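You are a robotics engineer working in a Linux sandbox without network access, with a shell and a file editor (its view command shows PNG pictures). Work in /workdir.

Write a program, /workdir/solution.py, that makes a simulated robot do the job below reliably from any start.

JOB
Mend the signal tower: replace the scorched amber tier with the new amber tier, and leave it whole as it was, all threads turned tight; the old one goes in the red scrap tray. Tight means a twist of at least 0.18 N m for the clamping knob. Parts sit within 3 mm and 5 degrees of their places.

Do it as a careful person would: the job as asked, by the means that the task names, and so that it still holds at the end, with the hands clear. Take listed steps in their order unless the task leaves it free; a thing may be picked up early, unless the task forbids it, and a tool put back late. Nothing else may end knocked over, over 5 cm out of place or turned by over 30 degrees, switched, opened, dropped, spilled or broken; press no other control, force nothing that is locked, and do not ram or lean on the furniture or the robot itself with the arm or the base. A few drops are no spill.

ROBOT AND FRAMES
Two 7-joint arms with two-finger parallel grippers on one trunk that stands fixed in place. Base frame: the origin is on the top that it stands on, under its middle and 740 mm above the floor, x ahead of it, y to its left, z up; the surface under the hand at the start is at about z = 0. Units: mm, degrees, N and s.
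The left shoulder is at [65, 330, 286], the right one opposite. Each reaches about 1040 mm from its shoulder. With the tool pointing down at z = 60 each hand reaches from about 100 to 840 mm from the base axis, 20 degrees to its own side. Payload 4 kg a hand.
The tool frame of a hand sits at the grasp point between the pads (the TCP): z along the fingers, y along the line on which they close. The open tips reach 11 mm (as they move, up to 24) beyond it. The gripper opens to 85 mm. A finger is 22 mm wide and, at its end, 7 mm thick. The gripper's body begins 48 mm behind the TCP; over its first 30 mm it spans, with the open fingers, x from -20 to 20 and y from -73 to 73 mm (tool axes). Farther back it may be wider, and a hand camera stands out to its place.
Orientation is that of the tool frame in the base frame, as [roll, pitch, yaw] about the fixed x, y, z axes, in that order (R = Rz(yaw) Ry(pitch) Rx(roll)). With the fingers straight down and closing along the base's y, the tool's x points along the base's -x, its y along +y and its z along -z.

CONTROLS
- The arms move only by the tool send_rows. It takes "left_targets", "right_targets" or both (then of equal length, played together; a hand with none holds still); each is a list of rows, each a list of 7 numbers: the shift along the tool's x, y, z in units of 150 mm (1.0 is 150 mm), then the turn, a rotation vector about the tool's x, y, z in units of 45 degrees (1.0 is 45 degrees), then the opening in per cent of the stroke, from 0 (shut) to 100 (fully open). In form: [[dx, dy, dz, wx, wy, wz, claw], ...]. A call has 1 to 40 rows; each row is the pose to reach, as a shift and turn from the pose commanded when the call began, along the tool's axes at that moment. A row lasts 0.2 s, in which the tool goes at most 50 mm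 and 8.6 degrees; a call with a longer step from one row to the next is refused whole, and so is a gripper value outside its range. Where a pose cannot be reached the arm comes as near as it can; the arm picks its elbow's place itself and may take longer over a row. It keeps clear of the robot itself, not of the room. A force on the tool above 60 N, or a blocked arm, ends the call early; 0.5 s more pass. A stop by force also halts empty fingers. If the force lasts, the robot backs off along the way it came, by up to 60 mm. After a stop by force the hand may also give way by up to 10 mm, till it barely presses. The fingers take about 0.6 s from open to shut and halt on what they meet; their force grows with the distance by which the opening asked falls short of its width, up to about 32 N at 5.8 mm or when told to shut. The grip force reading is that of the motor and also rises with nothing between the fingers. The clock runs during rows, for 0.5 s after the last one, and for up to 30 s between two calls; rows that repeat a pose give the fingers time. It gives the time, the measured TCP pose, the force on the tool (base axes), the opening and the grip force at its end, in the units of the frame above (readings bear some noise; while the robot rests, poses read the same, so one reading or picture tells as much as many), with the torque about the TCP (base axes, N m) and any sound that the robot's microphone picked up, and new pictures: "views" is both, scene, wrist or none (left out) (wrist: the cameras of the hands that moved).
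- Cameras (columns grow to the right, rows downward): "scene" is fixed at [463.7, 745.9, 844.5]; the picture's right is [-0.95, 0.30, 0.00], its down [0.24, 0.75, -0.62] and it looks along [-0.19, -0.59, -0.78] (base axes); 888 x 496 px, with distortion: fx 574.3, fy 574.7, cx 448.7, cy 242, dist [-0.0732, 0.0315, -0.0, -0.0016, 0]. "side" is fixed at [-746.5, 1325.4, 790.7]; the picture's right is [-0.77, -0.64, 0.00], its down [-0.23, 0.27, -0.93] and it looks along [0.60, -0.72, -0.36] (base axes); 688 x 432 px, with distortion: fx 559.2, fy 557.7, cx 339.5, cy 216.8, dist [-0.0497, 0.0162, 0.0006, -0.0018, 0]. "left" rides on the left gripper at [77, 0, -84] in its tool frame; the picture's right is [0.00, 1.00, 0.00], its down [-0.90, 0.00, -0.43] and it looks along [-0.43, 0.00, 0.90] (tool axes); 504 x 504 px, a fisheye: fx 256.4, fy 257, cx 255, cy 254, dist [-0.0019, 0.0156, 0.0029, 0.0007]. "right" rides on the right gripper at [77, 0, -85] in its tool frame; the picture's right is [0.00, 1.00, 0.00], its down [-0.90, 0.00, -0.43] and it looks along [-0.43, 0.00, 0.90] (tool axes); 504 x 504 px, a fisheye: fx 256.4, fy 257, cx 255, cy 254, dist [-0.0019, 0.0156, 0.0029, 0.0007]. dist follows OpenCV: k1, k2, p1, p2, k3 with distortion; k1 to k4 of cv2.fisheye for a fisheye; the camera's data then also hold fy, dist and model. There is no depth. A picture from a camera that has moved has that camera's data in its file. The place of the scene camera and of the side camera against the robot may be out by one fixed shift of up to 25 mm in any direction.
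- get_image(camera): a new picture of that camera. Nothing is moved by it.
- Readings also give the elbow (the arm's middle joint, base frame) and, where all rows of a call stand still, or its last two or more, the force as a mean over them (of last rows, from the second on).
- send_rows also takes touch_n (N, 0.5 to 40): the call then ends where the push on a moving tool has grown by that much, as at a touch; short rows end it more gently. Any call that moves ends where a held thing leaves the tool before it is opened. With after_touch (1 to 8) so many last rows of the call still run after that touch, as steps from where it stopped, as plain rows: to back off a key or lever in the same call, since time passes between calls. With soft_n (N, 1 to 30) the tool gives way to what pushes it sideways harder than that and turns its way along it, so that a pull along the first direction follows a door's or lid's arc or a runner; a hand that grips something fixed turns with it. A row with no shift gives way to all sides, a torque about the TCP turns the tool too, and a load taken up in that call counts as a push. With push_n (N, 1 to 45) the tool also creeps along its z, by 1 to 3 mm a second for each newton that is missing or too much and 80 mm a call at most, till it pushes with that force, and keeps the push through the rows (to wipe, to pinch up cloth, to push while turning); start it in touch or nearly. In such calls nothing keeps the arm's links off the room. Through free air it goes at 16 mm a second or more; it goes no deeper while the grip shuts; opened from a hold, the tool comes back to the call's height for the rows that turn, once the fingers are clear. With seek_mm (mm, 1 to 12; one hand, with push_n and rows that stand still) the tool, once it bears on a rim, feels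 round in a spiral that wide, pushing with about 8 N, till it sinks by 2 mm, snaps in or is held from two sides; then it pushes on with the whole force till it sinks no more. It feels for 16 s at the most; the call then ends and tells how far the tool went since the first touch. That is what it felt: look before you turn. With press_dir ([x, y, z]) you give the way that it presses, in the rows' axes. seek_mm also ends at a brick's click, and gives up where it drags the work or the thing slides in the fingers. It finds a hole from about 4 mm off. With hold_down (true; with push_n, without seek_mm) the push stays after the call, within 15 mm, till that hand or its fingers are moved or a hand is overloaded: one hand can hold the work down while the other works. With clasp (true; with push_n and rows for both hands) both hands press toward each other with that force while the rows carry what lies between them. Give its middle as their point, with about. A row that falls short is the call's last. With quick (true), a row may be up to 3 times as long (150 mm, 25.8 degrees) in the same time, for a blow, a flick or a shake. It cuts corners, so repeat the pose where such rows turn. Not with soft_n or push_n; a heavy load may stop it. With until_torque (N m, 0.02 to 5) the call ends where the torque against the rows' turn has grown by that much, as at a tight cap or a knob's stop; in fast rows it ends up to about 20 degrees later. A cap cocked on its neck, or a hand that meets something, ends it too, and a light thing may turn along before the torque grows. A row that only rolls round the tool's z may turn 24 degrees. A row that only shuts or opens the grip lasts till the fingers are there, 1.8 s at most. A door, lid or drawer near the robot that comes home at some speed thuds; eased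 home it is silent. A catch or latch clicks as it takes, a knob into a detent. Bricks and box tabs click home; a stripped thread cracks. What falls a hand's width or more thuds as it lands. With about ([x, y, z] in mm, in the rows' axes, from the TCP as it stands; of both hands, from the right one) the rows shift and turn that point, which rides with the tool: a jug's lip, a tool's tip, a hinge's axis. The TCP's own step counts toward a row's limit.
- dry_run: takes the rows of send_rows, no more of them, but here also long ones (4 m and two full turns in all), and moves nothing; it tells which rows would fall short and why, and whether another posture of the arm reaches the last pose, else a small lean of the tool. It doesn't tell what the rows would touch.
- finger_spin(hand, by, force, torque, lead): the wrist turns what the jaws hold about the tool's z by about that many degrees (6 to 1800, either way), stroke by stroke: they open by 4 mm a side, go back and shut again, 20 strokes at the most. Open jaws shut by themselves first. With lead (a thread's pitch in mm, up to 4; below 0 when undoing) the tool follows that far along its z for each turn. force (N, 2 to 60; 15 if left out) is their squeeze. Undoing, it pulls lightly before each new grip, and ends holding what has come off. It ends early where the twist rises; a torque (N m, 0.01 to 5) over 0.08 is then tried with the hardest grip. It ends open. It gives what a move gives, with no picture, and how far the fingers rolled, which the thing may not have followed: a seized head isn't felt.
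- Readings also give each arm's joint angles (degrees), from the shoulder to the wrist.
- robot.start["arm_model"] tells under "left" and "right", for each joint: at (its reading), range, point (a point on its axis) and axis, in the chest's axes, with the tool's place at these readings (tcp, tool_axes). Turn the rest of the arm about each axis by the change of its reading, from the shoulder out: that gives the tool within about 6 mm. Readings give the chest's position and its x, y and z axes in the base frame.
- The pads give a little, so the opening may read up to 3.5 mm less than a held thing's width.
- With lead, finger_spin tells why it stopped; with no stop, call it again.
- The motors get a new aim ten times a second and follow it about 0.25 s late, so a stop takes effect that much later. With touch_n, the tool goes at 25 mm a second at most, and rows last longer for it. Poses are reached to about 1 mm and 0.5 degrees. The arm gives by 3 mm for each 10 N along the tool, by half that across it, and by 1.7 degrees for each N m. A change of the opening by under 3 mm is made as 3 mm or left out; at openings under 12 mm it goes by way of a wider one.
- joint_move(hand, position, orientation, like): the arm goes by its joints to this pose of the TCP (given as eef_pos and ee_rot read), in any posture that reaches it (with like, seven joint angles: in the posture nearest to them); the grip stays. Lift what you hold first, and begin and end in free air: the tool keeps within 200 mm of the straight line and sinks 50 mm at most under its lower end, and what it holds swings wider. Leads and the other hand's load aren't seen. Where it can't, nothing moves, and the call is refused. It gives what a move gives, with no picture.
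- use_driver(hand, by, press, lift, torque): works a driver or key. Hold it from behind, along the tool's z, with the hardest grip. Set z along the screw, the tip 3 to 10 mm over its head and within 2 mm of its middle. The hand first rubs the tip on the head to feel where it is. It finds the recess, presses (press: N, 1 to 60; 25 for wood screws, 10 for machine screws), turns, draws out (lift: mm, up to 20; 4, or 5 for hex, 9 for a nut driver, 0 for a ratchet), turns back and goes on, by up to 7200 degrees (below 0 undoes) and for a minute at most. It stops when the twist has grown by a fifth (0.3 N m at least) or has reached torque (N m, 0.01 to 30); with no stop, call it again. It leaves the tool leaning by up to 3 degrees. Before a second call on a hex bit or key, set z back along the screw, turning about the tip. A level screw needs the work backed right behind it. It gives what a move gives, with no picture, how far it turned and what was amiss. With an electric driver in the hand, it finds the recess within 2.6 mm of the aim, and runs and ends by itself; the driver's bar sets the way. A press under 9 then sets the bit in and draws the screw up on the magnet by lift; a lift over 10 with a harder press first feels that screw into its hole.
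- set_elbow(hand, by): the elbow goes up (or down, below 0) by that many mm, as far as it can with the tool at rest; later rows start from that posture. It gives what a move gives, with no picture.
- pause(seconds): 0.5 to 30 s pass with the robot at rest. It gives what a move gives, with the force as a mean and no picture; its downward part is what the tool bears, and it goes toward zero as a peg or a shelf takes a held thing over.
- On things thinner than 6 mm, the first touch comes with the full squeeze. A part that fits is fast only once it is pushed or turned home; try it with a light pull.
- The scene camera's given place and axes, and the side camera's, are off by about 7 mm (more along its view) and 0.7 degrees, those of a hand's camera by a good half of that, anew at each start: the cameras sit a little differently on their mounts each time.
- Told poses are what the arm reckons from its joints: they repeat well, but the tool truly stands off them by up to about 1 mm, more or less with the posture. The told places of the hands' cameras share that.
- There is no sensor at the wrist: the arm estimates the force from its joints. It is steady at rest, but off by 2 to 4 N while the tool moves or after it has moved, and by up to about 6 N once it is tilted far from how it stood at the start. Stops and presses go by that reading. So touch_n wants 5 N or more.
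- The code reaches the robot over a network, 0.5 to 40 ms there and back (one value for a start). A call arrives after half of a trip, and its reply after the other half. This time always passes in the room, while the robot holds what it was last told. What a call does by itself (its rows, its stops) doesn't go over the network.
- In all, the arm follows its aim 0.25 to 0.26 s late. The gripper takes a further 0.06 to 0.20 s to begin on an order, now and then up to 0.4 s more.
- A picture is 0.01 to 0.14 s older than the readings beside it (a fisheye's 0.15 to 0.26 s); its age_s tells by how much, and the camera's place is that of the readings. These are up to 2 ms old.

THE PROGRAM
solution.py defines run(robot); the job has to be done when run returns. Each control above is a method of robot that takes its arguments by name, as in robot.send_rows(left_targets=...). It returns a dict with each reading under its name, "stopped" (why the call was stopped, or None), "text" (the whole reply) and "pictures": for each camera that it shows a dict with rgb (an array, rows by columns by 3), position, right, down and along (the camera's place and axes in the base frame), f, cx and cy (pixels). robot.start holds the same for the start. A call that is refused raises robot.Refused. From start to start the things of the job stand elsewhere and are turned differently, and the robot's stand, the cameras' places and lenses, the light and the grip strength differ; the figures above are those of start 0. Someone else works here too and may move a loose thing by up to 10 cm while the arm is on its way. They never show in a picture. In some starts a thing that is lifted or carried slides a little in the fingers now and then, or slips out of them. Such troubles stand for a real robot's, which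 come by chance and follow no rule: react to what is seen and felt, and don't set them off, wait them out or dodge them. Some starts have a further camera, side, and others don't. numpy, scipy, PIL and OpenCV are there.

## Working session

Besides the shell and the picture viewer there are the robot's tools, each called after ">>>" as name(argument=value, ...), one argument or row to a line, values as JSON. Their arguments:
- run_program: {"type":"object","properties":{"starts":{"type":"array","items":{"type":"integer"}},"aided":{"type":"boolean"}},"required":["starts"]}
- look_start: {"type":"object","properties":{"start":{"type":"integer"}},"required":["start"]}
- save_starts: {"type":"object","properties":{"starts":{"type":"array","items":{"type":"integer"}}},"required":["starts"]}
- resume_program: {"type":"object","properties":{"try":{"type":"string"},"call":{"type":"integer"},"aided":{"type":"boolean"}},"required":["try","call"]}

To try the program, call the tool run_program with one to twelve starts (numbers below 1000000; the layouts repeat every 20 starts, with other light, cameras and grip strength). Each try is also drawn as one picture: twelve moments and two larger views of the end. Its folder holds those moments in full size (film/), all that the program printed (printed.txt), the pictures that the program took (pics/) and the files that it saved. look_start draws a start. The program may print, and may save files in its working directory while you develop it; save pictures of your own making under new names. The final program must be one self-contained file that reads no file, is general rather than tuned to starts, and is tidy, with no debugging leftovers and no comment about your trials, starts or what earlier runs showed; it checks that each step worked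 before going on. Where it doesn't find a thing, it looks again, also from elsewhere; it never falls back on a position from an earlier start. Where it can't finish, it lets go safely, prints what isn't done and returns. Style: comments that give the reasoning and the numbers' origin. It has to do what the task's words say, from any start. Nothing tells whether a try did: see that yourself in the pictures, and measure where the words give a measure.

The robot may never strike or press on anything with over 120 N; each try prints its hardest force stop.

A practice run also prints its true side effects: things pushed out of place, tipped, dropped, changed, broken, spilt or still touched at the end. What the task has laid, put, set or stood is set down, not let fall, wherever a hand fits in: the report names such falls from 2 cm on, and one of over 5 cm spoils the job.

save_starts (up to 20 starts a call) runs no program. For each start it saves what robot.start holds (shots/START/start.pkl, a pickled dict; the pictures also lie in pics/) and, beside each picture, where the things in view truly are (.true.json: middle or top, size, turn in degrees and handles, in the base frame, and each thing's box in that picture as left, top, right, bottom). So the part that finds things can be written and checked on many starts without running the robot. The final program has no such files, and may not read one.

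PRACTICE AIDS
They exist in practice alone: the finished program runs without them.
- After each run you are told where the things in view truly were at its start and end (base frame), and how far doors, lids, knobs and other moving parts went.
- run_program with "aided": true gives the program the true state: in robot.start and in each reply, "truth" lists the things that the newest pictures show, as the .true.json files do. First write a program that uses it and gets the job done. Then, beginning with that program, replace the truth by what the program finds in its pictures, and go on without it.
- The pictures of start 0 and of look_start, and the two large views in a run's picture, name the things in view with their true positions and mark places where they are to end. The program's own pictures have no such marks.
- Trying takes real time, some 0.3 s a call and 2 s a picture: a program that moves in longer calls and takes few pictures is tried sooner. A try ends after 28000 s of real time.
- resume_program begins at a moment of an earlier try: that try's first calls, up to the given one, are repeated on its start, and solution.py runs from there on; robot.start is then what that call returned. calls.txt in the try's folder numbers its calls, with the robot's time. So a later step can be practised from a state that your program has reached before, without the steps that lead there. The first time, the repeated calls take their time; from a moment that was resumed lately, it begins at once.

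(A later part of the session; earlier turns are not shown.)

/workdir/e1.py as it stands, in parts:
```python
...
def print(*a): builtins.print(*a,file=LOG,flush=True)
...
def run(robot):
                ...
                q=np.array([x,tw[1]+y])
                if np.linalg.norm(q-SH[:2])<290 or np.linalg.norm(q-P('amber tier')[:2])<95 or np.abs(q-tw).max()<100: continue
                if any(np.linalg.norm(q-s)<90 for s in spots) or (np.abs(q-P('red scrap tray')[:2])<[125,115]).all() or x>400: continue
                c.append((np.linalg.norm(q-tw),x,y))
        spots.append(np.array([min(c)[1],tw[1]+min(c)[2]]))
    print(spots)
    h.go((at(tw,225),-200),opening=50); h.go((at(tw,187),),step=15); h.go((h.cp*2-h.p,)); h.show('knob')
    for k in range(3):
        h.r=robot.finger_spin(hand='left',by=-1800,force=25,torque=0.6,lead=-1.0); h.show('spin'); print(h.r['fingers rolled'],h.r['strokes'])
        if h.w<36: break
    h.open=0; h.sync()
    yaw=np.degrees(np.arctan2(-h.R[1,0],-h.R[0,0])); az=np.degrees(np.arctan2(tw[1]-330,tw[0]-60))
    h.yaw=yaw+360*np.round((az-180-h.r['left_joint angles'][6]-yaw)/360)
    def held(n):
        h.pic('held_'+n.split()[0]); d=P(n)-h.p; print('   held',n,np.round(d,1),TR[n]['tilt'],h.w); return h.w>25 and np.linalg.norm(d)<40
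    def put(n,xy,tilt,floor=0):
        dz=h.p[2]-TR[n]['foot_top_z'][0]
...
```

>>> run_program(
  starts=[1005,2007,3008,4009,5010,6011,7013,8014,9015,10016,11017,12019],
  aided=true,
)

```text
start 1005: the program crashed; ended at 14 s after 9 calls; force stops 0; side effects: none; picture: runs/008_start1005/film.png
truly, at the start (base frame, mm): green tier middle [365.0, 180.0, 54.0], turned -90.0 degrees; amber tier middle [248.0, 31.0, 18.0], turned -2.0 degrees; red tier middle [365.0, 180.0, 126.0], turned -90.0 degrees; buzzer middle [365.0, 180.0, 152.0], turned -90.0 degrees; clamping knob middle [365.0, 180.0, 172.0], turned -90.0 degrees; scorched amber tier middle [365.0, 180.0, 90.0], turned -90.0 degrees; red scrap tray top [365.0, 370.0, 4.0], turned -90.0 degrees; tower leaflet middle [611.0, 142.0, 133.0], turned -91.0 degrees; blue plug middle [232.0, -165.0, 6.0], turned 180.0 degrees; red plug middle [308.0, -205.0, 6.0], turned 180.0 degrees; black plug middle [346.0, -275.0, 6.0], turned 180.0 degrees
truly, at the end (base frame, mm): green tier middle [365.0, 180.0, 54.0], turned -90.0 degrees; amber tier middle [248.0, 31.0, 18.0], turned -2.0 degrees; red tier middle [365.0, 180.0, 126.0], turned -90.0 degrees; buzzer middle [365.0, 180.0, 152.0], turned -90.0 degrees; clamping knob middle [365.0, 180.0, 172.0], turned -90.0 degrees; scorched amber tier middle [365.0, 180.0, 90.0], turned -90.0 degrees; red scrap tray top [365.0, 370.0, 4.0], turned -90.0 degrees; tower leaflet middle [611.0, 142.0, 133.0], turned -91.0 degrees; scrap tray middle [365.0, 370.0, 15.0], turned -90.0 degrees; blue plug middle [232.0, -165.0, 6.0], turned 180.0 degrees
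Traceback (most recent call last):
  File "solution.py", line 120, in run
    spots.append(np.array([min(c)[1],tw[1]+min(c)[2]]))
                           ~~~^^^
ValueError: min() iterable argument is empty

start 2007: the program ran to its end; ended at 636 s after 194 calls; force stops 0; side effects: none; picture: runs/008_start2007/film.png
truly, at the start (base frame, mm): green tier middle [365.0, 180.0, 54.0], turned -90.0 degrees; amber tier middle [328.0, 88.0, 18.0], turned -167.0 degrees; red tier middle [365.0, 180.0, 126.0], turned -90.0 degrees; buzzer middle [365.0, 180.0, 152.0], turned -90.0 degrees; clamping knob middle [365.0, 180.0, 172.0], turned -90.0 degrees; scorched amber tier middle [365.0, 180.0, 90.0], turned -90.0 degrees; red scrap tray top [365.0, 370.0, 4.0], turned -90.0 degrees; tower leaflet middle [653.0, 232.0, 133.0], turned -98.0 degrees; scrap tray middle [365.0, 370.0, 15.0], turned -90.0 degrees
truly, at the end (base frame, mm): green tier middle [365.0, 180.0, 54.0], turned -90.0 degrees; amber tier middle [365.0, 180.0, 90.0], turned -167.0 degrees; red tier middle [365.0, 180.0, 126.0], turned -90.0 degrees; buzzer middle [365.0, 180.0, 152.0], turned -90.0 degrees; clamping knob middle [365.0, 180.0, 172.0], turned -58.0 degrees; scorched amber tier middle [365.0, 369.0, 22.0], turned -55.0 degrees; red scrap tray top [365.0, 370.0, 4.0], turned -90.0 degrees; scrap tray middle [365.0, 370.0, 15.0], turned -90.0 degrees; tower leaflet middle [653.0, 232.0, 133.0], turned -98.0 degrees; blue plug middle [232.0, -165.0, 6.0], turned 179.0 degrees

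start 3008: the program crashed; ended at 16 s after 9 calls; force stops 0; side effects: none; picture: runs/008_start3008/film.png
truly, at the start (base frame, mm): green tier middle [365.0, 280.0, 54.0], turned -90.0 degrees; amber tier middle [386.0, 124.0, 18.0], turned 69.0 degrees; red tier middle [365.0, 280.0, 126.0], turned -90.0 degrees; buzzer middle [365.0, 280.0, 152.0], turned -90.0 degrees; clamping knob middle [365.0, 280.0, 172.0], turned -90.0 degrees; scorched amber tier middle [365.0, 280.0, 90.0], turned -90.0 degrees; red scrap tray top [365.0, 470.0, 4.0], turned -90.0 degrees; scrap tray middle [365.0, 470.0, 15.0], turned -90.0 degrees; tower leaflet middle [603.0, 192.0, 133.0], turned -102.0 degrees
truly, at the end (base frame, mm): green tier middle [365.0, 280.0, 54.0], turned -90.0 degrees; amber tier middle [386.0, 124.0, 18.0], turned 69.0 degrees; red tier middle [365.0, 280.0, 126.0], turned -90.0 degrees; buzzer middle [365.0, 280.0, 152.0], turned -90.0 degrees; clamping knob middle [365.0, 280.0, 172.0], turned -90.0 degrees; scorched amber tier middle [365.0, 280.0, 90.0], turned -90.0 degrees; red scrap tray top [365.0, 470.0, 4.0], turned -90.0 degrees; tower leaflet middle [603.0, 192.0, 133.0], turned -102.0 degrees; scrap tray middle [365.0, 470.0, 15.0], turned -90.0 degrees; blue plug middle [232.0, -65.0, 6.0], turned 180.0 degrees
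Traceback (most recent call last):
  File "solution.py", line 120, in run
    spots.append(np.array([min(c)[1],tw[1]+min(c)[2]]))
                           ~~~^^^
ValueError: min() iterable argument is empty

start 4009: the program ran to its end; ended at 645 s after 224 calls; force stops 0; side effects: none; picture: runs/008_start4009/film.png
truly, at the start (base frame, mm): green tier middle [365.0, 180.0, 54.0], turned -90.0 degrees; amber tier middle [365.0, -19.0, 18.0], turned -144.0 degrees; red tier middle [365.0, 180.0, 126.0], turned -90.0 degrees; buzzer middle [365.0, 180.0, 152.0], turned -90.0 degrees; clamping knob middle [365.0, 180.0, 172.0], turned -90.0 degrees; scorched amber tier middle [365.0, 180.0, 90.0], turned -90.0 degrees; red scrap tray top [365.0, 370.0, 4.0], turned -90.0 degrees; scrap tray middle [365.0, 370.0, 15.0], turned -90.0 degrees; red tape gun middle [304.0, 704.0, 29.0], turned 10.0 degrees; tower leaflet middle [602.0, 189.0, 133.0], turned -90.0 degrees
truly, at the end (base frame, mm): green tier middle [365.0, 180.0, 54.0], turned -90.0 degrees; amber tier middle [365.0, 181.0, 90.0], turned 7.0 degrees; red tier middle [365.0, 180.0, 126.0], turned -78.0 degrees; buzzer middle [366.0, 180.0, 152.0], turned -90.0 degrees; clamping knob middle [365.0, 180.0, 172.0], turned -34.0 degrees; scorched amber tier middle [365.0, 371.0, 22.0], turned -60.0 degrees; red scrap tray top [365.0, 370.0, 4.0], turned -90.0 degrees; tower leaflet middle [602.0, 189.0, 133.0], turned -90.0 degrees; scrap tray middle [365.0, 370.0, 15.0], turned -90.0 degrees; blue plug middle [232.0, -165.0, 6.0], turned 179.0 degrees

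start 5010: the program ran to its end; ended at 651 s after 213 calls; force stops 0; side effects: none; picture: runs/008_start5010/film.png
truly, at the start (base frame, mm): green tier middle [365.0, 180.0, 54.0], turned -90.0 degrees; amber tier middle [210.0, 34.0, 18.0], turned -38.0 degrees; red tier middle [365.0, 180.0, 126.0], turned -90.0 degrees; buzzer middle [365.0, 180.0, 152.0], turned -90.0 degrees; clamping knob middle [365.0, 180.0, 172.0], turned -90.0 degrees; scorched amber tier middle [365.0, 180.0, 90.0], turned -90.0 degrees; red scrap tray top [365.0, 370.0, 4.0], turned -90.0 degrees; tower leaflet middle [549.0, 58.0, 133.0], turned -89.0 degrees; scrap tray middle [365.0, 370.0, 15.0], turned -90.0 degrees
truly, at the end (base frame, mm): green tier middle [365.0, 180.0, 54.0], turned -90.0 degrees; amber tier middle [365.0, 180.0, 90.0], turned -9.0 degrees; red tier middle [365.0, 180.0, 126.0], turned -90.0 degrees; buzzer middle [365.0, 180.0, 152.0], turned -90.0 degrees; clamping knob middle [365.0, 180.0, 172.0], turned -41.0 degrees; scorched amber tier middle [364.0, 371.0, 22.0], turned -60.0 degrees; red scrap tray top [365.0, 370.0, 4.0], turned -90.0 degrees; tower leaflet middle [549.0, 58.0, 133.0], turned -89.0 degrees; scrap tray middle [365.0, 370.0, 15.0], turned -90.0 degrees; blue plug middle [232.0, -165.0, 6.0], turned 180.0 degrees

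start 6011: the program ran to its end; ended at 673 s after 198 calls; force stops 0; side effects: none; picture: runs/008_start6011/film.png
truly, at the start (base frame, mm): green tier middle [365.0, 180.0, 54.0], turned -90.0 degrees; amber tier middle [404.0, 18.0, 18.0], turned 50.0 degrees; red tier middle [365.0, 180.0, 126.0], turned -90.0 degrees; buzzer middle [365.0, 180.0, 152.0], turned -90.0 degrees; clamping knob middle [365.0, 180.0, 172.0], turned -90.0 degrees; scorched amber tier middle [365.0, 180.0, 90.0], turned -90.0 degrees; red scrap tray top [365.0, 370.0, 4.0], turned -90.0 degrees; scrap tray middle [365.0, 370.0, 15.0], turned -90.0 degrees; red plug middle [308.0, -205.0, 6.0], turned 179.0 degrees; blue plug middle [232.0, -165.0, 6.0], turned 179.0 degrees; tower leaflet middle [611.0, 220.0, 133.0], turned -81.0 degrees; black plug middle [346.0, -275.0, 6.0], turned 179.0 degrees
truly, at the end (base frame, mm): green tier middle [366.0, 180.0, 54.0], turned -90.0 degrees; amber tier middle [365.0, 180.0, 90.0], turned 60.0 degrees; red tier middle [365.0, 180.0, 126.0], turned -90.0 degrees; buzzer middle [365.0, 180.0, 152.0], turned -96.0 degrees; clamping knob middle [365.0, 180.0, 172.0], turned 93.0 degrees; scorched amber tier middle [365.0, 369.0, 22.0], turned -55.0 degrees; red scrap tray top [365.0, 370.0, 4.0], turned -90.0 degrees; tower leaflet middle [611.0, 220.0, 133.0], turned -81.0 degrees; scrap tray middle [365.0, 370.0, 15.0], turned -90.0 degrees; blue plug middle [232.0, -165.0, 6.0], turned 179.0 degrees

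start 7013: the program ran to its end; ended at 655 s after 196 calls; force stops 0; side effects: none; picture: runs/008_start7013/film.png
truly, at the start (base frame, mm): green tier middle [365.0, 180.0, 54.0], turned -90.0 degrees; amber tier middle [293.0, 87.0, 18.0], turned -33.0 degrees; red tier middle [365.0, 180.0, 126.0], turned -90.0 degrees; buzzer middle [365.0, 180.0, 152.0], turned -90.0 degrees; clamping knob middle [365.0, 180.0, 172.0], turned -90.0 degrees; scorched amber tier middle [365.0, 180.0, 90.0], turned -90.0 degrees; red scrap tray top [365.0, 370.0, 4.0], turned -90.0 degrees; tower leaflet middle [650.0, 74.0, 133.0], turned -99.0 degrees; scrap tray middle [365.0, 370.0, 15.0], turned -90.0 degrees; red tape gun middle [304.0, 704.0, 29.0], turned 10.0 degrees
truly, at the end (base frame, mm): green tier middle [365.0, 180.0, 54.0], turned -90.0 degrees; amber tier middle [365.0, 180.0, 90.0], turned 27.0 degrees; red tier middle [366.0, 180.0, 126.0], turned -109.0 degrees; buzzer middle [366.0, 180.0, 152.0], turned -90.0 degrees; clamping knob middle [365.0, 180.0, 172.0], turned -37.0 degrees; scorched amber tier middle [365.0, 370.0, 22.0], turned -60.0 degrees; red scrap tray top [365.0, 370.0, 4.0], turned -90.0 degrees; scrap tray middle [365.0, 370.0, 15.0], turned -90.0 degrees; tower leaflet middle [650.0, 74.0, 133.0], turned -99.0 degrees; blue plug middle [232.0, -165.0, 6.0], turned 180.0 degrees

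start 8014: the program ran to its end; ended at 651 s after 204 calls; force stops 0; side effects: none; picture: runs/008_start8014/film.png
truly, at the start (base frame, mm): green tier middle [365.0, 230.0, 54.0], turned -90.0 degrees; amber tier middle [420.0, 10.0, 18.0], turned 7.0 degrees; red tier middle [365.0, 230.0, 126.0], turned -90.0 degrees; buzzer middle [365.0, 230.0, 152.0], turned -90.0 degrees; clamping knob middle [365.0, 230.0, 172.0], turned -90.0 degrees; scorched amber tier middle [365.0, 230.0, 90.0], turned -90.0 degrees; red scrap tray top [365.0, 420.0, 4.0], turned -90.0 degrees; scrap tray middle [365.0, 420.0, 15.0], turned -90.0 degrees; tower leaflet middle [615.0, 300.0, 133.0], turned -81.0 degrees; blue plug middle [232.0, -115.0, 6.0], turned 180.0 degrees; red plug middle [308.0, -155.0, 6.0], turned 180.0 degrees
truly, at the end (base frame, mm): green tier middle [365.0, 230.0, 54.0], turned -90.0 degrees; amber tier middle [365.0, 230.0, 90.0], turned 103.0 degrees; red tier middle [365.0, 229.0, 126.0], turned -80.0 degrees; buzzer middle [365.0, 230.0, 152.0], turned -83.0 degrees; clamping knob middle [365.0, 230.0, 172.0], turned -32.0 degrees; scorched amber tier middle [365.0, 419.0, 22.0], turned -64.0 degrees; red scrap tray top [365.0, 420.0, 4.0], turned -90.0 degrees; tower leaflet middle [615.0, 300.0, 133.0], turned -81.0 degrees; scrap tray middle [365.0, 420.0, 15.0], turned -90.0 degrees; blue plug middle [232.0, -115.0, 6.0], turned 180.0 degrees

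start 9015: the program crashed; ended at 26 s after 9 calls; force stops 0; side effects: none; picture: runs/008_start9015/film.png
truly, at the start (base frame, mm): green tier middle [365.0, 180.0, 54.0], turned -90.0 degrees; amber tier middle [331.0, 42.0, 18.0], turned 154.0 degrees; red tier middle [365.0, 180.0, 126.0], turned -90.0 degrees; buzzer middle [365.0, 180.0, 152.0], turned -90.0 degrees; clamping knob middle [365.0, 180.0, 172.0], turned -90.0 degrees; scorched amber tier middle [365.0, 180.0, 90.0], turned -90.0 degrees; red scrap tray top [365.0, 370.0, 4.0], turned -90.0 degrees; scrap tray middle [365.0, 370.0, 15.0], turned -90.0 degrees; tower leaflet middle [592.0, 286.0, 133.0], turned -81.0 degrees
truly, at the end (base frame, mm): green tier middle [365.0, 180.0, 54.0], turned -90.0 degrees; amber tier middle [331.0, 42.0, 18.0], turned 154.0 degrees; red tier middle [365.0, 180.0, 126.0], turned -90.0 degrees; buzzer middle [365.0, 180.0, 152.0], turned -90.0 degrees; clamping knob middle [365.0, 180.0, 172.0], turned -90.0 degrees; scorched amber tier middle [365.0, 180.0, 90.0], turned -90.0 degrees; red scrap tray top [365.0, 370.0, 4.0], turned -90.0 degrees; tower leaflet middle [592.0, 286.0, 133.0], turned -81.0 degrees; scrap tray middle [365.0, 370.0, 15.0], turned -90.0 degrees; blue plug middle [232.0, -165.0, 6.0], turned 179.0 degrees; red plug middle [308.0, -205.0, 6.0], turned 179.0 degrees
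Traceback (most recent call last):
  File "solution.py", line 120, in run
    spots.append(np.array([min(c)[1],tw[1]+min(c)[2]]))
                           ~~~^^^
ValueError: min() iterable argument is empty

start 10016: the program crashed; ended at 15 s after 9 calls; force stops 0; side effects: none; picture: runs/008_start10016/film.png
truly, at the start (base frame, mm): green tier middle [365.0, 230.0, 54.0], turned -90.0 degrees; amber tier middle [324.0, 121.0, 18.0], turned -46.0 degrees; red tier middle [365.0, 230.0, 126.0], turned -90.0 degrees; buzzer middle [365.0, 230.0, 152.0], turned -90.0 degrees; clamping knob middle [365.0, 230.0, 172.0], turned -90.0 degrees; scorched amber tier middle [365.0, 230.0, 90.0], turned -90.0 degrees; red scrap tray top [365.0, 420.0, 4.0], turned -90.0 degrees; scrap tray middle [365.0, 420.0, 15.0], turned -90.0 degrees; red tape gun middle [304.0, 754.0, 29.0], turned 10.0 degrees
truly, at the end (base frame, mm): green tier middle [365.0, 230.0, 54.0], turned -90.0 degrees; amber tier middle [324.0, 121.0, 18.0], turned -46.0 degrees; red tier middle [365.0, 230.0, 126.0], turned -90.0 degrees; buzzer middle [365.0, 230.0, 152.0], turned -90.0 degrees; clamping knob middle [365.0, 230.0, 172.0], turned -90.0 degrees; scorched amber tier middle [365.0, 230.0, 90.0], turned -90.0 degrees; red scrap tray top [365.0, 420.0, 4.0], turned -90.0 degrees; tower leaflet middle [606.0, 232.0, 133.0], turned -83.0 degrees; scrap tray middle [365.0, 420.0, 15.0], turned -90.0 degrees; blue plug middle [232.0, -115.0, 6.0], turned 179.0 degrees
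Traceback (most recent call last):
  File "solution.py", line 120, in run
    spots.append(np.array([min(c)[1],tw[1]+min(c)[2]]))
                           ~~~^^^
ValueError: min() iterable argument is empty

start 11017: the program crashed; ended at 282 s after 53 calls; force stops 0; side effects: none; picture: runs/008_start11017/film.png
truly, at the start (base frame, mm): green tier middle [365.0, 280.0, 54.0], turned -90.0 degrees; amber tier middle [260.0, 351.0, 18.0], turned 161.0 degrees; red tier middle [365.0, 280.0, 126.0], turned -90.0 degrees; buzzer middle [365.0, 280.0, 152.0], turned -90.0 degrees; clamping knob middle [365.0, 280.0, 172.0], turned -90.0 degrees; scorched amber tier middle [365.0, 280.0, 90.0], turned -90.0 degrees; red scrap tray top [365.0, 470.0, 4.0], turned -90.0 degrees; scrap tray middle [365.0, 470.0, 15.0], turned -90.0 degrees; tower leaflet middle [644.0, 257.0, 133.0], turned -80.0 degrees; red plug middle [308.0, -105.0, 6.0], turned 180.0 degrees; blue plug middle [232.0, -65.0, 6.0], turned 180.0 degrees
truly, at the end (base frame, mm): green tier middle [365.0, 280.0, 54.0], turned -90.0 degrees; amber tier middle [260.0, 351.0, 18.0], turned 161.0 degrees; red tier middle [365.0, 280.0, 126.0], turned -105.0 degrees; buzzer middle [281.0, 130.0, 8.0], turned -90.0 degrees; clamping knob middle [360.0, 180.0, 13.0], turned -139.0 degrees; scorched amber tier middle [364.0, 280.0, 90.0], turned -90.0 degrees; red scrap tray top [365.0, 470.0, 4.0], turned -90.0 degrees; scrap tray middle [365.0, 470.0, 15.0], turned -90.0 degrees; tower leaflet middle [644.0, 257.0, 133.0], turned -80.0 degrees; blue plug middle [232.0, -65.0, 6.0], turned 180.0 degrees
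Traceback (most recent call last):
  File "solution.py", line 166, in run
    if not held(n): print('LOST',n); T(n); raise RuntimeError('lost')
                                           ^^^^^^^^^^^^^^^^^^^^^^^^^^
RuntimeError: lost

start 12019: the program ran to its end; ended at 633 s after 222 calls; force stops 0; side effects: none; picture: runs/008_start12019/film.png
truly, at the start (base frame, mm): green tier middle [365.0, 180.0, 54.0], turned -90.0 degrees; amber tier middle [429.0, 255.0, 18.0], turned 83.0 degrees; red tier middle [365.0, 180.0, 126.0], turned -90.0 degrees; buzzer middle [365.0, 180.0, 152.0], turned -90.0 degrees; clamping knob middle [365.0, 180.0, 172.0], turned -90.0 degrees; scorched amber tier middle [365.0, 180.0, 90.0], turned -90.0 degrees; red scrap tray top [365.0, 370.0, 4.0], turned -90.0 degrees; scrap tray middle [365.0, 370.0, 15.0], turned -90.0 degrees; tower leaflet middle [630.0, 295.0, 133.0], turned -101.0 degrees; red tape gun middle [304.0, 704.0, 29.0], turned 10.0 degrees
truly, at the end (base frame, mm): green tier middle [365.0, 180.0, 54.0], turned -90.0 degrees; amber tier middle [366.0, 180.0, 90.0], turned 34.0 degrees; red tier middle [365.0, 179.0, 126.0], turned -90.0 degrees; buzzer middle [365.0, 179.0, 152.0], turned -90.0 degrees; clamping knob middle [365.0, 180.0, 172.0], turned -29.0 degrees; scorched amber tier middle [365.0, 370.0, 22.0], turned -60.0 degrees; red scrap tray top [365.0, 370.0, 4.0], turned -90.0 degrees; scrap tray middle [365.0, 370.0, 15.0], turned -90.0 degrees; tower leaflet middle [630.0, 295.0, 133.0], turned -101.0 degrees; blue plug middle [232.0, -165.0, 6.0], turned 180.0 degrees
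```

```bash
cd /workdir; grep -H -E "MOVED|LOST|MISSED|SHORT|Error" runs/008*/log.txt | cut -c1-200; grep -h OFFSET runs/008*/log.txt | sort -k2,2 -k4,4n | cut -c8-150
```

```text
runs/008_start11017/log.txt:LOST red tier
runs/008_start4009/log.txt:MOVED red tier [282.  29.  18.] [240.  52.  18.]
runs/008_start4009/log.txt:MOVED red tier [233.  56.  18.] [223.  62.  18.]
runs/008_start8014/log.txt:MOVED amber tier [420.  10.  18.] [420.  25.  18.]
runs/008_start8014/log.txt:MOVED amber tier [420.  41.  18.] [420.  96.  18.]
amber tier 1.5 176 [-1. -1.] short 0.2 F [2.6, 3.2, 2.7] now [-1. -1. 90.] 0
amber tier 1.9 161 [-1.  1.] short -0.3 F [2.4, -0.7, 3.1] now [-1.  0. 90.] 0
amber tier 2.5 9 [3. 0.] short 93.4 F [-3.5, 0.4, -0.2] now [  2.   0. 183.] 0
amber tier 3.5 346 [ 3. -1.] short 94.5 F [-1.0, -3.6, 2.9] now [  4.  -1. 185.] 0
amber tier 4.3 200 [-4. -1.] short 94.9 F [0.3, 2.0, 2.9] now [ -4.  -1. 185.] 0
amber tier 4.3 247 [-2. -5.] short 94.6 F [1.8, -0.4, -0.9] now [ -1.  -5. 185.] 0
amber tier 4.9 257 [-1. -4.] short 95.2 F [0.5, -1.4, 1.9] now [  0.  -5. 185.] 0
buzzer 2.6 11 [3. 1.] short -0.3 F [-1.8, 1.1, 0.4] now [  1.   0. 152.] 0
buzzer 1.8 33 [2. 2.] short 0.2 F [-1.4, -2.2, 1.3] now [  0.   1. 152.] 0
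buzzer 4.6 89 [0. 5.] short 23.1 F [-0.7, 1.6, 0.1] now [  0.   5. 175.] 0
buzzer 4.0 97 [0. 5.] short 22.6 F [-0.8, -1.4, 3.1] now [  0.   5. 175.] 0
buzzer 2.2 100 [0. 2.] short 0.1 F [-1.2, -0.2, 0.7] now [  0.   1. 152.] 0
buzzer 2.2 195 [-2. -1.] short 0.3 F [1.4, 3.6, 1.6] now [ -1.  -1. 152.] 0
buzzer 2.1 277 [ 1. -3.] short 21.5 F [1.3, 2.5, -0.5] now [  1.  -2. 174.] 0
clamping knob 0.8 170 [-1.  1.] short 6.5 F [-0.5, 0.2, 2.2] now [  0.   0. 178.] 0
clamping knob 1.0 279 [ 1. -1.] short 10.2 F [-0.8, 3.1, 0.8] now [  0.   0. 178.] 0
clamping knob 1.1 294 [ 1. -1.] short 5.7 F [-1.7, 3.7, 3.2] now [  0.   0. 178.] 0
clamping knob 1.6 56 [2. 2.] short 7.0 F [-1.4, 1.2, 0.4] now [  2.   1. 180.] 1
clamping knob 1.8 280 [ 1. -1.] short 6.3 F [0.7, 3.2, 2.8] now [  0.   0. 178.] 0
clamping knob 1.8 53 [1. 2.] short 5.5 F [-3.3, -3.0, -2.5] now [  0.   0. 178.] 0
clamping knob 2.0 25 [2. 1.] short 5.2 F [-2.5, 0.2, -1.6] now [  0.   0. 178.] 0
red tier 2.6 213 [-3. -2.] short 0.1 F [2.4, 2.8, 3.0] now [ -1.  -1. 126.] 0
red tier 3.0 236 [-1. -2.] short 0.3 F [1.5, 2.1, -0.6] now [ -1.  -1. 126.] 0
red tier 3.4 87 [0. 2.] short -0.3 F [0.1, 0.0, 0.5] now [  0.   1. 126.] 0
red tier 3.5 306 [ 3. -2.] short 59.2 F [-0.7, 0.7, 1.1] now [  3.  -2. 185.] 0
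red tier 4.4 302 [ 3. -3.] short 57.8 F [-3.5, -1.3, 0.2] now [  2.  -2. 184.] 1
red tier 4.5 335 [ 5. -3.] short 58.8 F [-0.9, -0.2, 0.8] now [  5.  -2. 185.] 0
red tier 5.9 284 [ 1. -6.] short 59.4 F [0.6, 0.2, 0.4] now [  2.  -5. 185.] 0
```

```bash
cd /workdir; for s in 2007 6011 8014; do echo == $s; grep -A2 -E "^spin" runs/008_start$s/log.txt | tail -9 | cut -c1-190| sed 's/ e=.*F=/ F=/'; grep TORQUE runs/008_start$s/log.txt | cut -c1-260; done; grep -h TORQUE runs/008_start{4009,5010,7013,12019}/log.txt | cut -c1-60 | paste - - - - - | sed "s/\['fingers rolled//g; s/strokes//g; s/TORQUE//g; s/'stopped[^\t]*//g"; echo; tail -8 runs/008_start11017/log.txt | cut -c1-200; echo; grep -h "   held" runs/008*/log.txt runs/007*/printed.txt| awk '{print}' | grep -vE " [01] (5[56]|3[12])\.[0-9]$" | head -20
```

```text
== 2007
spin t=458.6 p=[365.8, 179.8, 190.3] F=[1.5, 0.3, 0.1] T=[-0.16, 0.13, -0.05] w=46.7 j=[-17  22 -56 115  23  54 169] 
1030.0 6
   TRUE clamping knob [365.0, 180.0, 176.0] 98.0 0
spin t=520.6 p=[365.2, 180.6, 188.2] F=[2.1, -0.3, 1.1] T=[-0.24, 0.17, 0.04] w=46.7 j=[-28  50 -94 115  52  77 176] 
760.0 5
   TRUE clamping knob [365.0, 180.0, 174.0] 57.0 0
spin t=574.4 p=[365.4, 179.8, 186.5] F=[1.0, 0.3, 0.6] T=[-0.27, 0.12, 0.04] w=46.7 j=[-15  22 -54 115  22  54  63] the twist at the 
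431.0 5
   TRUE clamping knob [365.0, 180.0, 172.0] -35.0 0
TORQUE 0.25 -35.0 ['fingers rolled: 0.0', 'strokes: 2', 'stopped: the twist at the wrist rose to the torque asked for']
TORQUE 0.35 -38.0 ['fingers rolled: 1.0', 'strokes: 2', 'stopped: the twist at the wrist rose to the torque asked for']
TORQUE 0.5 -49.0 ['fingers rolled: 1.0', 'strokes: 2', 'stopped: the twist at the wrist rose to the torque asked for']
TORQUE 0.7 -57.0 ['fingers rolled: 41.0', 'strokes: 2', 'stopped: the twist at the wrist rose to the torque asked for']
TORQUE 1.0 -58.0 ['fingers rolled: 90.0', 'strokes: 2']
== 6011
spin t=479.4 p=[364.7, 180.5, 194.7] F=[1.1, 0.8, 0.4] T=[-0.08, 0.14, 0.03] w=47.3 j=[-17  20 -55 115  21  54 172] 
1030.0 6
   TRUE clamping knob [365.0, 180.0, 176.0] 77.0 0
spin t=541.9 p=[365.0, 180.0, 192.2] F=[0.1, 0.7, -0.5] T=[-0.05, -0.01, -0.02] w=47.3 j=[-28  51 -96 114  52  79 175] 
760.0 5
   TRUE clamping knob [365.0, 180.0, 174.0] 38.0 0
spin t=609.9 p=[364.8, 180.0, 190.5] F=[0.8, 0.5, -1.1] T=[-0.09, 0.09, -0.05] w=47.3 j=[-20  23 -60 115  24  55  66] the twist at the wrist rose to
604.0 6
   TRUE clamping knob [365.0, 180.0, 172.0] 121.0 0
TORQUE 0.25 113.0 ['fingers rolled: 8.0', 'strokes: 2', 'stopped: the twist at the wrist rose to the torque asked for']
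TORQUE 0.35 111.0 ['fingers rolled: 1.0', 'strokes: 2', 'stopped: the twist at the wrist rose to the torque asked for']
TORQUE 0.5 99.0 ['fingers rolled: 1.0', 'strokes: 2', 'stopped: the twist at the wrist rose to the torque asked for']
TORQUE 0.7 95.0 ['fingers rolled: 90.0', 'strokes: 2']
TORQUE 1.0 93.0 ['fingers rolled: 90.0', 'strokes: 2']
== 8014
spin t=479.2 p=[364.9, 229.9, 190.1] F=[0.0, 2.0, 0.2] T=[-0.46, 0.0, -0.06] w=47.2 j=[-31  21 -62 118  24  54 175] 
1030.0 6
   TRUE clamping knob [365.0, 230.0, 176.0] 78.0 0
spin t=541.7 p=[365.0, 230.6, 189.1] F=[-1.2, 2.5, 0.9] T=[-0.33, -0.13, -0.06] w=47.2 j=[ -35   58 -104  117   56   86  175] 
760.0 5
   TRUE clamping knob [365.0, 230.0, 173.0] 37.0 0
spin t=592.2 p=[365.1, 229.6, 188.0] F=[-0.6, 0.9, 0.7] T=[-0.1, 0.06, 0.07] w=47.2 j=[-32  24 -66 117  26  56  69] the twist at the wrist rose to t
373.0 5
   TRUE clamping knob [365.0, 230.0, 172.0] 1.0 0
TORQUE 0.25 -2.0 ['fingers rolled: 0.0', 'strokes: 2', 'stopped: the twist at the wrist rose to the torque asked for']
TORQUE 0.35 -14.0 ['fingers rolled: 1.0', 'strokes: 2', 'stopped: the twist at the wrist rose to the torque asked for']
TORQUE 0.5 -23.0 ['fingers rolled: 1.0', 'strokes: 2', 'stopped: the twist at the wrist rose to the torque asked for']
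TORQUE 0.7 -30.0 ['fingers rolled: 1.0', 'strokes: 2', 'stopped: the twist at the wrist rose to the torque asked for']
TORQUE 1.0 -32.0 ['fingers rolled: 90.0', 'strokes: 2']
 0.25 -12.0 : 1.0', ': 2', 'sto	 0.35 -17.0 : 1.0', ': 2', 'sto	 0.5 -26.0 : 11.0', ': 2', 'sto	 0.7 -32.0 : 90.0', ': 2']	 1.0 -34.0 : 90.0', ': 2']
 0.25 -7.0 : 1.0', ': 2', 'stop	 0.35 -17.0 : 1.0', ': 2', 'sto	 0.5 -29.0 : 1.0', ': 2', 'stop	 0.7 -40.0 : 90.0', ': 2']	 1.0 -41.0 : 90.0', ': 2']
 0.25 -4.0 : 1.0', ': 2', 'stop	 0.35 -9.0 : 1.0', ': 2', 'stop	 0.5 -20.0 : 1.0', ': 2', 'stop	 0.7 -36.0 : 90.0', ': 3']	 1.0 -37.0 : 90.0', ': 2']
 0.25 -5.0 : 1.0', ': 2', 'stop	 0.35 -10.0 : 2.0', ': 2', 'sto	 0.5 -25.0 : 1.0', ': 2', 'stop	 0.7 -27.0 : 90.0', ': 2']	 1.0 -29.0 : 90.0', ': 2']

   held buzzer [ -0.7  -0.1 -15.1] 0 56.0
STOP t=269.1 p=[280.2, 131.0, 23.0] e=[  0.2   1.  -25.2] er=[-0.1  0.2  0.2] F=[-0.4, 0.2, 3.0] T=[-0.02, -0.06, 0.13] w=56.0 j=[  40   33   -3  134    6   13 -138] stopped in row 7 (left hand): the 
   TRUE buzzer [281.0, 130.0, 8.0] -90.0 0
grip red tier t=280.2 p=[364.5, 280.6, 135.6] e=[-0.3  0.8  0.5] er=[-0.1  0.2  0.2] F=[-0.1, 0.5, 0.6] T=[0.18, -0.07, 0.07] w=56.0 j=[ 16  16   9 126  -4  39 -95] 
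STOP t=282.3 p=[365.0, 280.3, 234.8] e=[ 0.2  0.5 99.7] er=[-0.1 -0.1  0.2] F=[-0.7, 0.3, 0.0] T=[-0.04, -0.09, 0.07] w=0.0 j=[ 17   5   9 116  -1  59 -98] stopped in row 7 (left hand): the held thing
   held red tier [   0.    -0.3 -108.8] 0 0.0
LOST red tier
   TRUE red tier [365.0, 280.0, 126.0] -105.0 0

   held red tier [   0.    -0.3 -108.8] 0 0.0
   held amber tier [-0.4  0.6 -6.9] 0 54.4
   held amber tier [-0.6  0.7 -6.6] 0 54.4
   held amber tier [-0.9  0.1 -6.7] 0 54.4
   held amber tier [-1.   0.1 -6.8] 0 54.4
   held amber tier [-0.9  0.8 -6.8] 0 54.4
   held amber tier [-0.3  0.5 -7.1] 0 54.4
   held amber tier [-0.8  0.9 -6.8] 0 54.4
   held red tier [ 0.4 -1.3 -8.9] 0 54.8
   held red tier [ 0.6 -0.2 -8.9] 1 54.8
   held red tier [ 0.8 -0.2 -9.5] 0 54.8
   held red tier [ 0.8 -0.7 -8.7] 1 54.8
   held red tier [ 0.6 -0.7 -8.6] 1 54.8
   held red tier [ 0.5 -0.3 -8.5] 1 54.8
   held red tier [ 0.6 -0.7 -9.2] 0 54.8
   held clamping knob [ -0.1   1.3 -17.1] 2 32.0
   held clamping knob [  0.7   0.8 -16.8] 2 31.7
   held red tier [ 0.6  0.4 -9. ] 0 54.7
   held red tier [-0.3  0.3 -8.8] 0 54.7
   held red tier [ 0.  -0.2 -9.1] 0 54.7
```

```bash
cd /workdir
python3 - <<'EOF'
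import re,glob,numpy as np
for f in sorted(glob.glob('runs/008*/log.txt')+glob.glob('runs/007*/printed.txt')):
    last=None; out=[]
    for l in open(f):
        if l.startswith(('pick','grip')): last=None
        m=re.match(r'   held (.*) \[(.*)\] (\d+) ([\d.]+)',l)
        if m:
            v=np.array(m[2].split(),float)
            if last and last[0]==m[1] and (abs(v-last[1]).max()>1.8 or abs(int(m[3])-last[2])>1): out.append((m[1],last[1].tolist(),v.tolist(),last[2],m[3]))
            last=(m[1],v,int(m[3]))
    if out: print(f,out)
EOF
grep "^STOP" runs/008_start11017/log.txt | tail -1 | cut -c150-; grep -B3 -A6 MOVED runs/008_start8014/log.txt | cut -c1-100 | grep -v "fall short"; tail -4 runs/008_start11017/calls.txt; grep -n "" runs/008_start8014/calls.txt | sed -n '72,92p' | cut -d: -f2 | paste -sd' '
```

```text
runs/007_start18/printed.txt [('clamping knob', [-0.2, 0.2, -14.7], [0.2, 0.9, -14.6], 1, '4')]
runs/008_start12019/log.txt [('amber tier', [-2.3, 2.0, -11.1], [0.2, 2.9, -11.2], 0, '0')]
runs/008_start6011/log.txt [('clamping knob', [-0.7, -0.1, -13.6], [-0.4, 0.3, -18.5], 0, '0')]
runs/008_start7013/log.txt [('clamping knob', [0.3, 0.3, -13.9], [0.1, 0.4, -14.7], 2, '0')]
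runs/008_start8014/log.txt [('buzzer', [-0.6, 1.0, -14.2], [0.0, -1.3, -13.8], 0, '0')]
9 -98] stopped in row 7 (left hand): the held thing left the tool; the commanded pose is now the 
   TRUE scorched amber tier [365.0, 419.0, 22.0] -64.0 0
   TRUE amber tier [420.0, 10.0, 18.0] 7.0 0
choose amber tier [420.  10.  25.] 17.8 -100 every row is in reach
MOVED amber tier [420.  10.  18.] [420.  25.  18.]
   TRUE amber tier [420.0, 41.0, 18.0] 9.0 0
choose amber tier [420.  41.  25.] 16.5 -190 every row is in reach
MOVED amber tier [420.  41.  18.] [420.  96.  18.]
   TRUE amber tier [420.0, 96.0, 18.0] 13.0 0
choose amber tier [420.  96.  25.] 1.8 -180 every row is in reach
pick amber tier t=325.2 p=[421.1, 95.7, 25.2] e=[ 1.1 -0.3  0.2] er=[0.1 0.2 0.2] F=[-0.8, 3.9, -0.7
   held amber tier [-1.1  0.1 -6.7] 0 54.4
   held amber tier [-0.3 -1.7 -7. ] 0 54.4
   held amber tier [-0.2 -1.3 -6.9] 0 54.4
50 278.6 s get_image
51 280.2 s send_rows
52 282.3 s send_rows
53 282.3 s get_image
72 300.8 s send_rows 73 302.4 s send_rows 74 302.4 s get_image 75 304.5 s send_rows 76 305.5 s send_rows 77 306.6 s send_rows 78 306.6 s get_image 79 307.9 s send_rows 80 308.0 s get_image 81 308.0 s dry_run 82 311.8 s send_rows 83 311.8 s get_image 84 311.9 s get_image 85 311.9 s dry_run 86 317.4 s send_rows 87 317.4 s get_image 88 317.5 s get_image 89 317.6 s dry_run 90 320.3 s send_rows 91 320.4 s get_image 92 321.5 s send_rows
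```

```bash
cd /workdir
ls runs/008_start2007/*.pkl | xargs -n1 basename | paste -sd' ' | sed 's/.pkl//g'
python3 - <<'EOF'
import pickle,cv2,numpy as np,glob
R='runs/008_start2007/'
def L(n): return pickle.load(open(glob.glob(R+f'{n:02d}_*.pkl')[0],'rb'))
ims=[]
for n in (1,2,5,7,9,10,14,15,21,25,28,29):
    p=L(n)[0]; ims.append(cv2.resize(p['rgb'][:,:,::-1],(420,420),interpolation=cv2.INTER_AREA))
cv2.imwrite('v/b.png',np.vstack([np.hstack(ims[i:i+4]) for i in (0,4,8)]))
EOF
```

```text
01_survey 02_cal 03_cal 04_cal 05_held_clamping 06_held_clamping 07_put_clamping 08_tower 09_around 10_held_buzzer 11_held_buzzer 12_put_buzzer 13_tower 14_around 15_held_red 16_held_red 17_put_red 18_tower 19_around 20_held_scorched 21_held_scorched 22_put_scorched 23_seek 24_over_amber 25_held_amber 26_held_amber 27_held_amber 28_held_amber 29_held_amber 30_held_amber 31_held_amber 32_stacked 33_seek 34_over_red 35_held_red 36_held_red 37_held_red 38_held_red 39_held_red 40_held_red 41_held_red 42_stacked 43_seek 44_over_buzzer 45_held_buzzer 46_held_buzzer 47_held_buzzer 48_held_buzzer 49_held_buzzer 50_held_buzzer 51_held_buzzer 52_stacked 53_seek 54_over_clamping 55_held_clamping 56_held_clamping 57_held_clamping 58_held_clamping 59_held_clamping 60_held_clamping 61_held_clamping 62_spun 63_spun 64_spun 65_tq 66_tq 67_tq 68_tq 69_tq 70_end
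```

View /workdir/v/b.png

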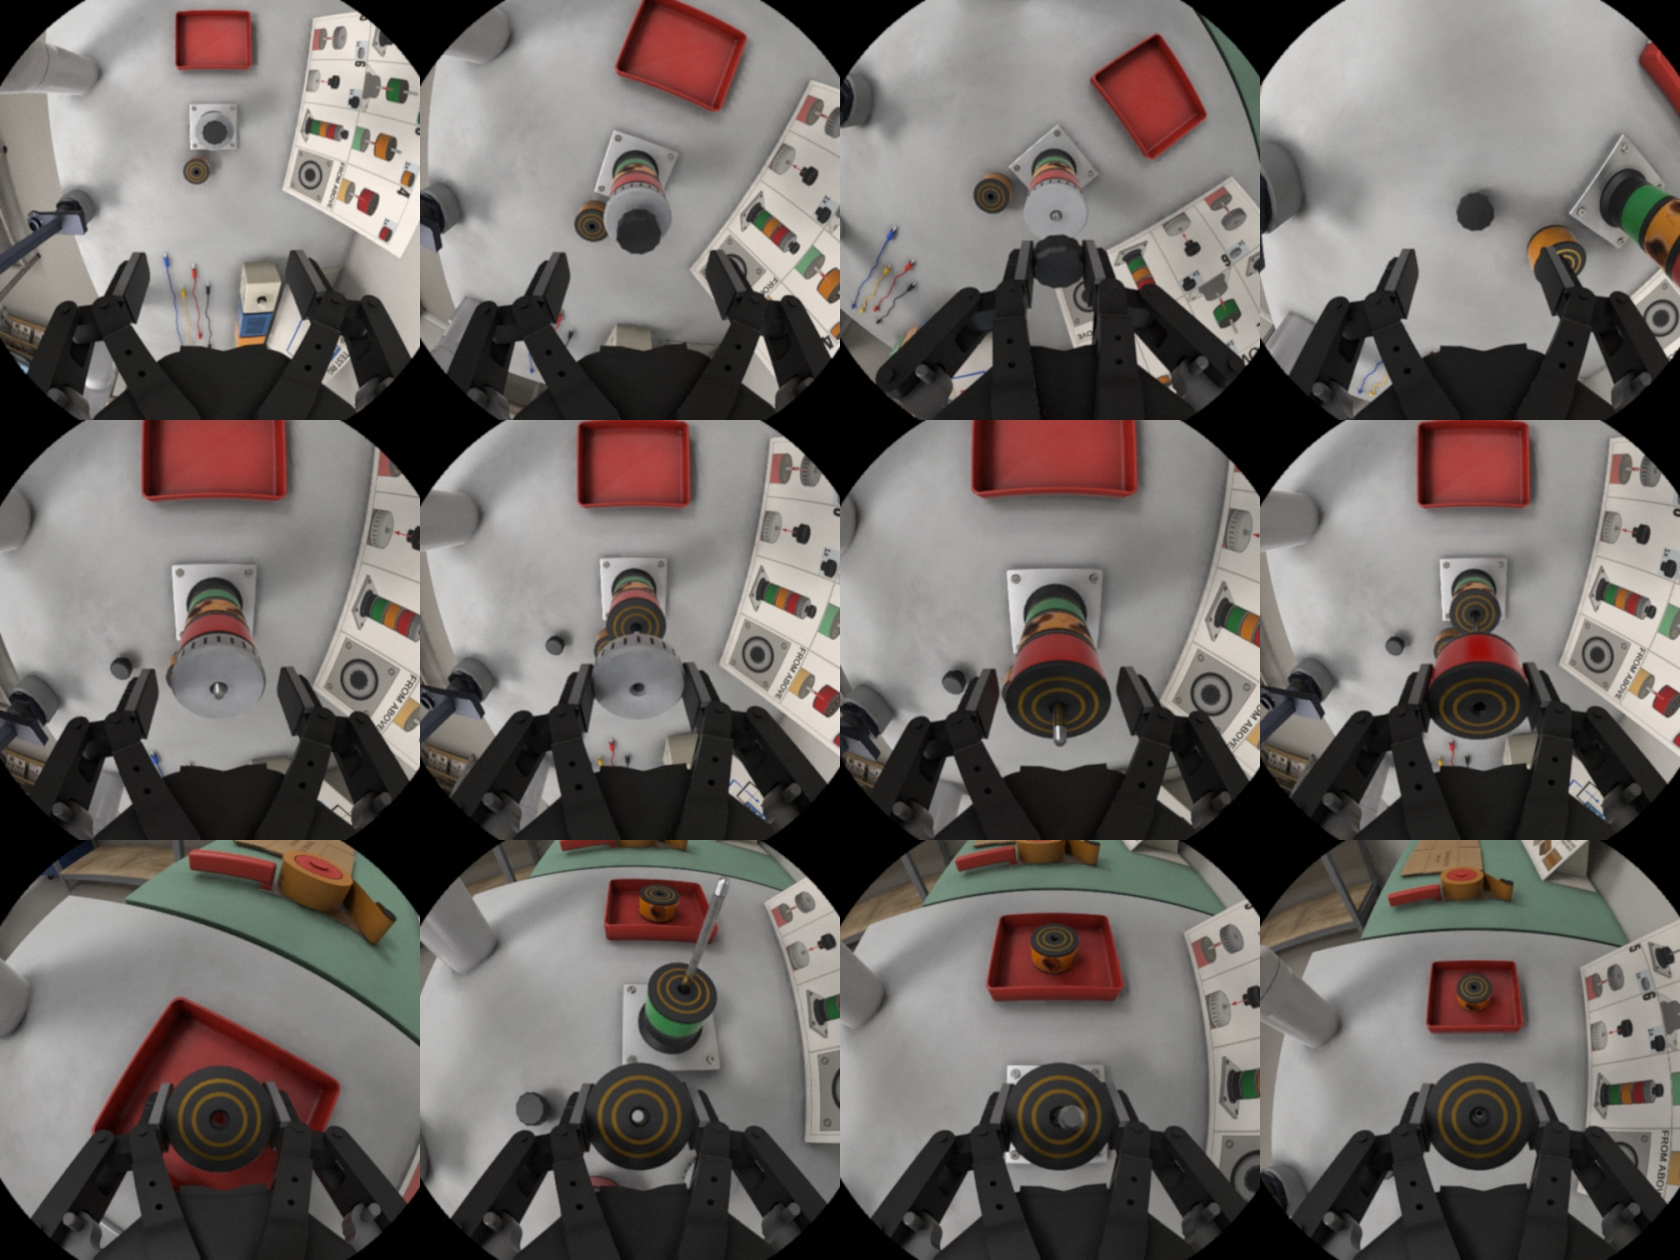

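```bash
cd /workdir; python3 - <<'EOF'
import pickle,cv2,numpy as np,glob
def L(R,n): return pickle.load(open(glob.glob(f'runs/{R}/{n:02d}_*.pkl')[0],'rb'))
def crop(R,n,cx,cy,h): 
    im=L(R,n)[0]['rgb'][cy-h:cy+h,cx-h:cx+h,::-1].astype(np.float32)/255
    return cv2.resize((255*im**0.7).astype(np.uint8),(560,560),interpolation=cv2.INTER_CUBIC)
A='008_start2007'
ims=[crop(A,2,260,240,75),crop(A,59,262,310,60),crop(A,7,258,255,35),crop(A,9,262,290,85),crop(A,14,262,300,100),crop(A,44,260,265,60)]
cv2.imwrite('v/b.png',np.vstack([np.hstack(ims[i:i+3]) for i in (0,3)]))
EOF
```

```text
(no output)
```

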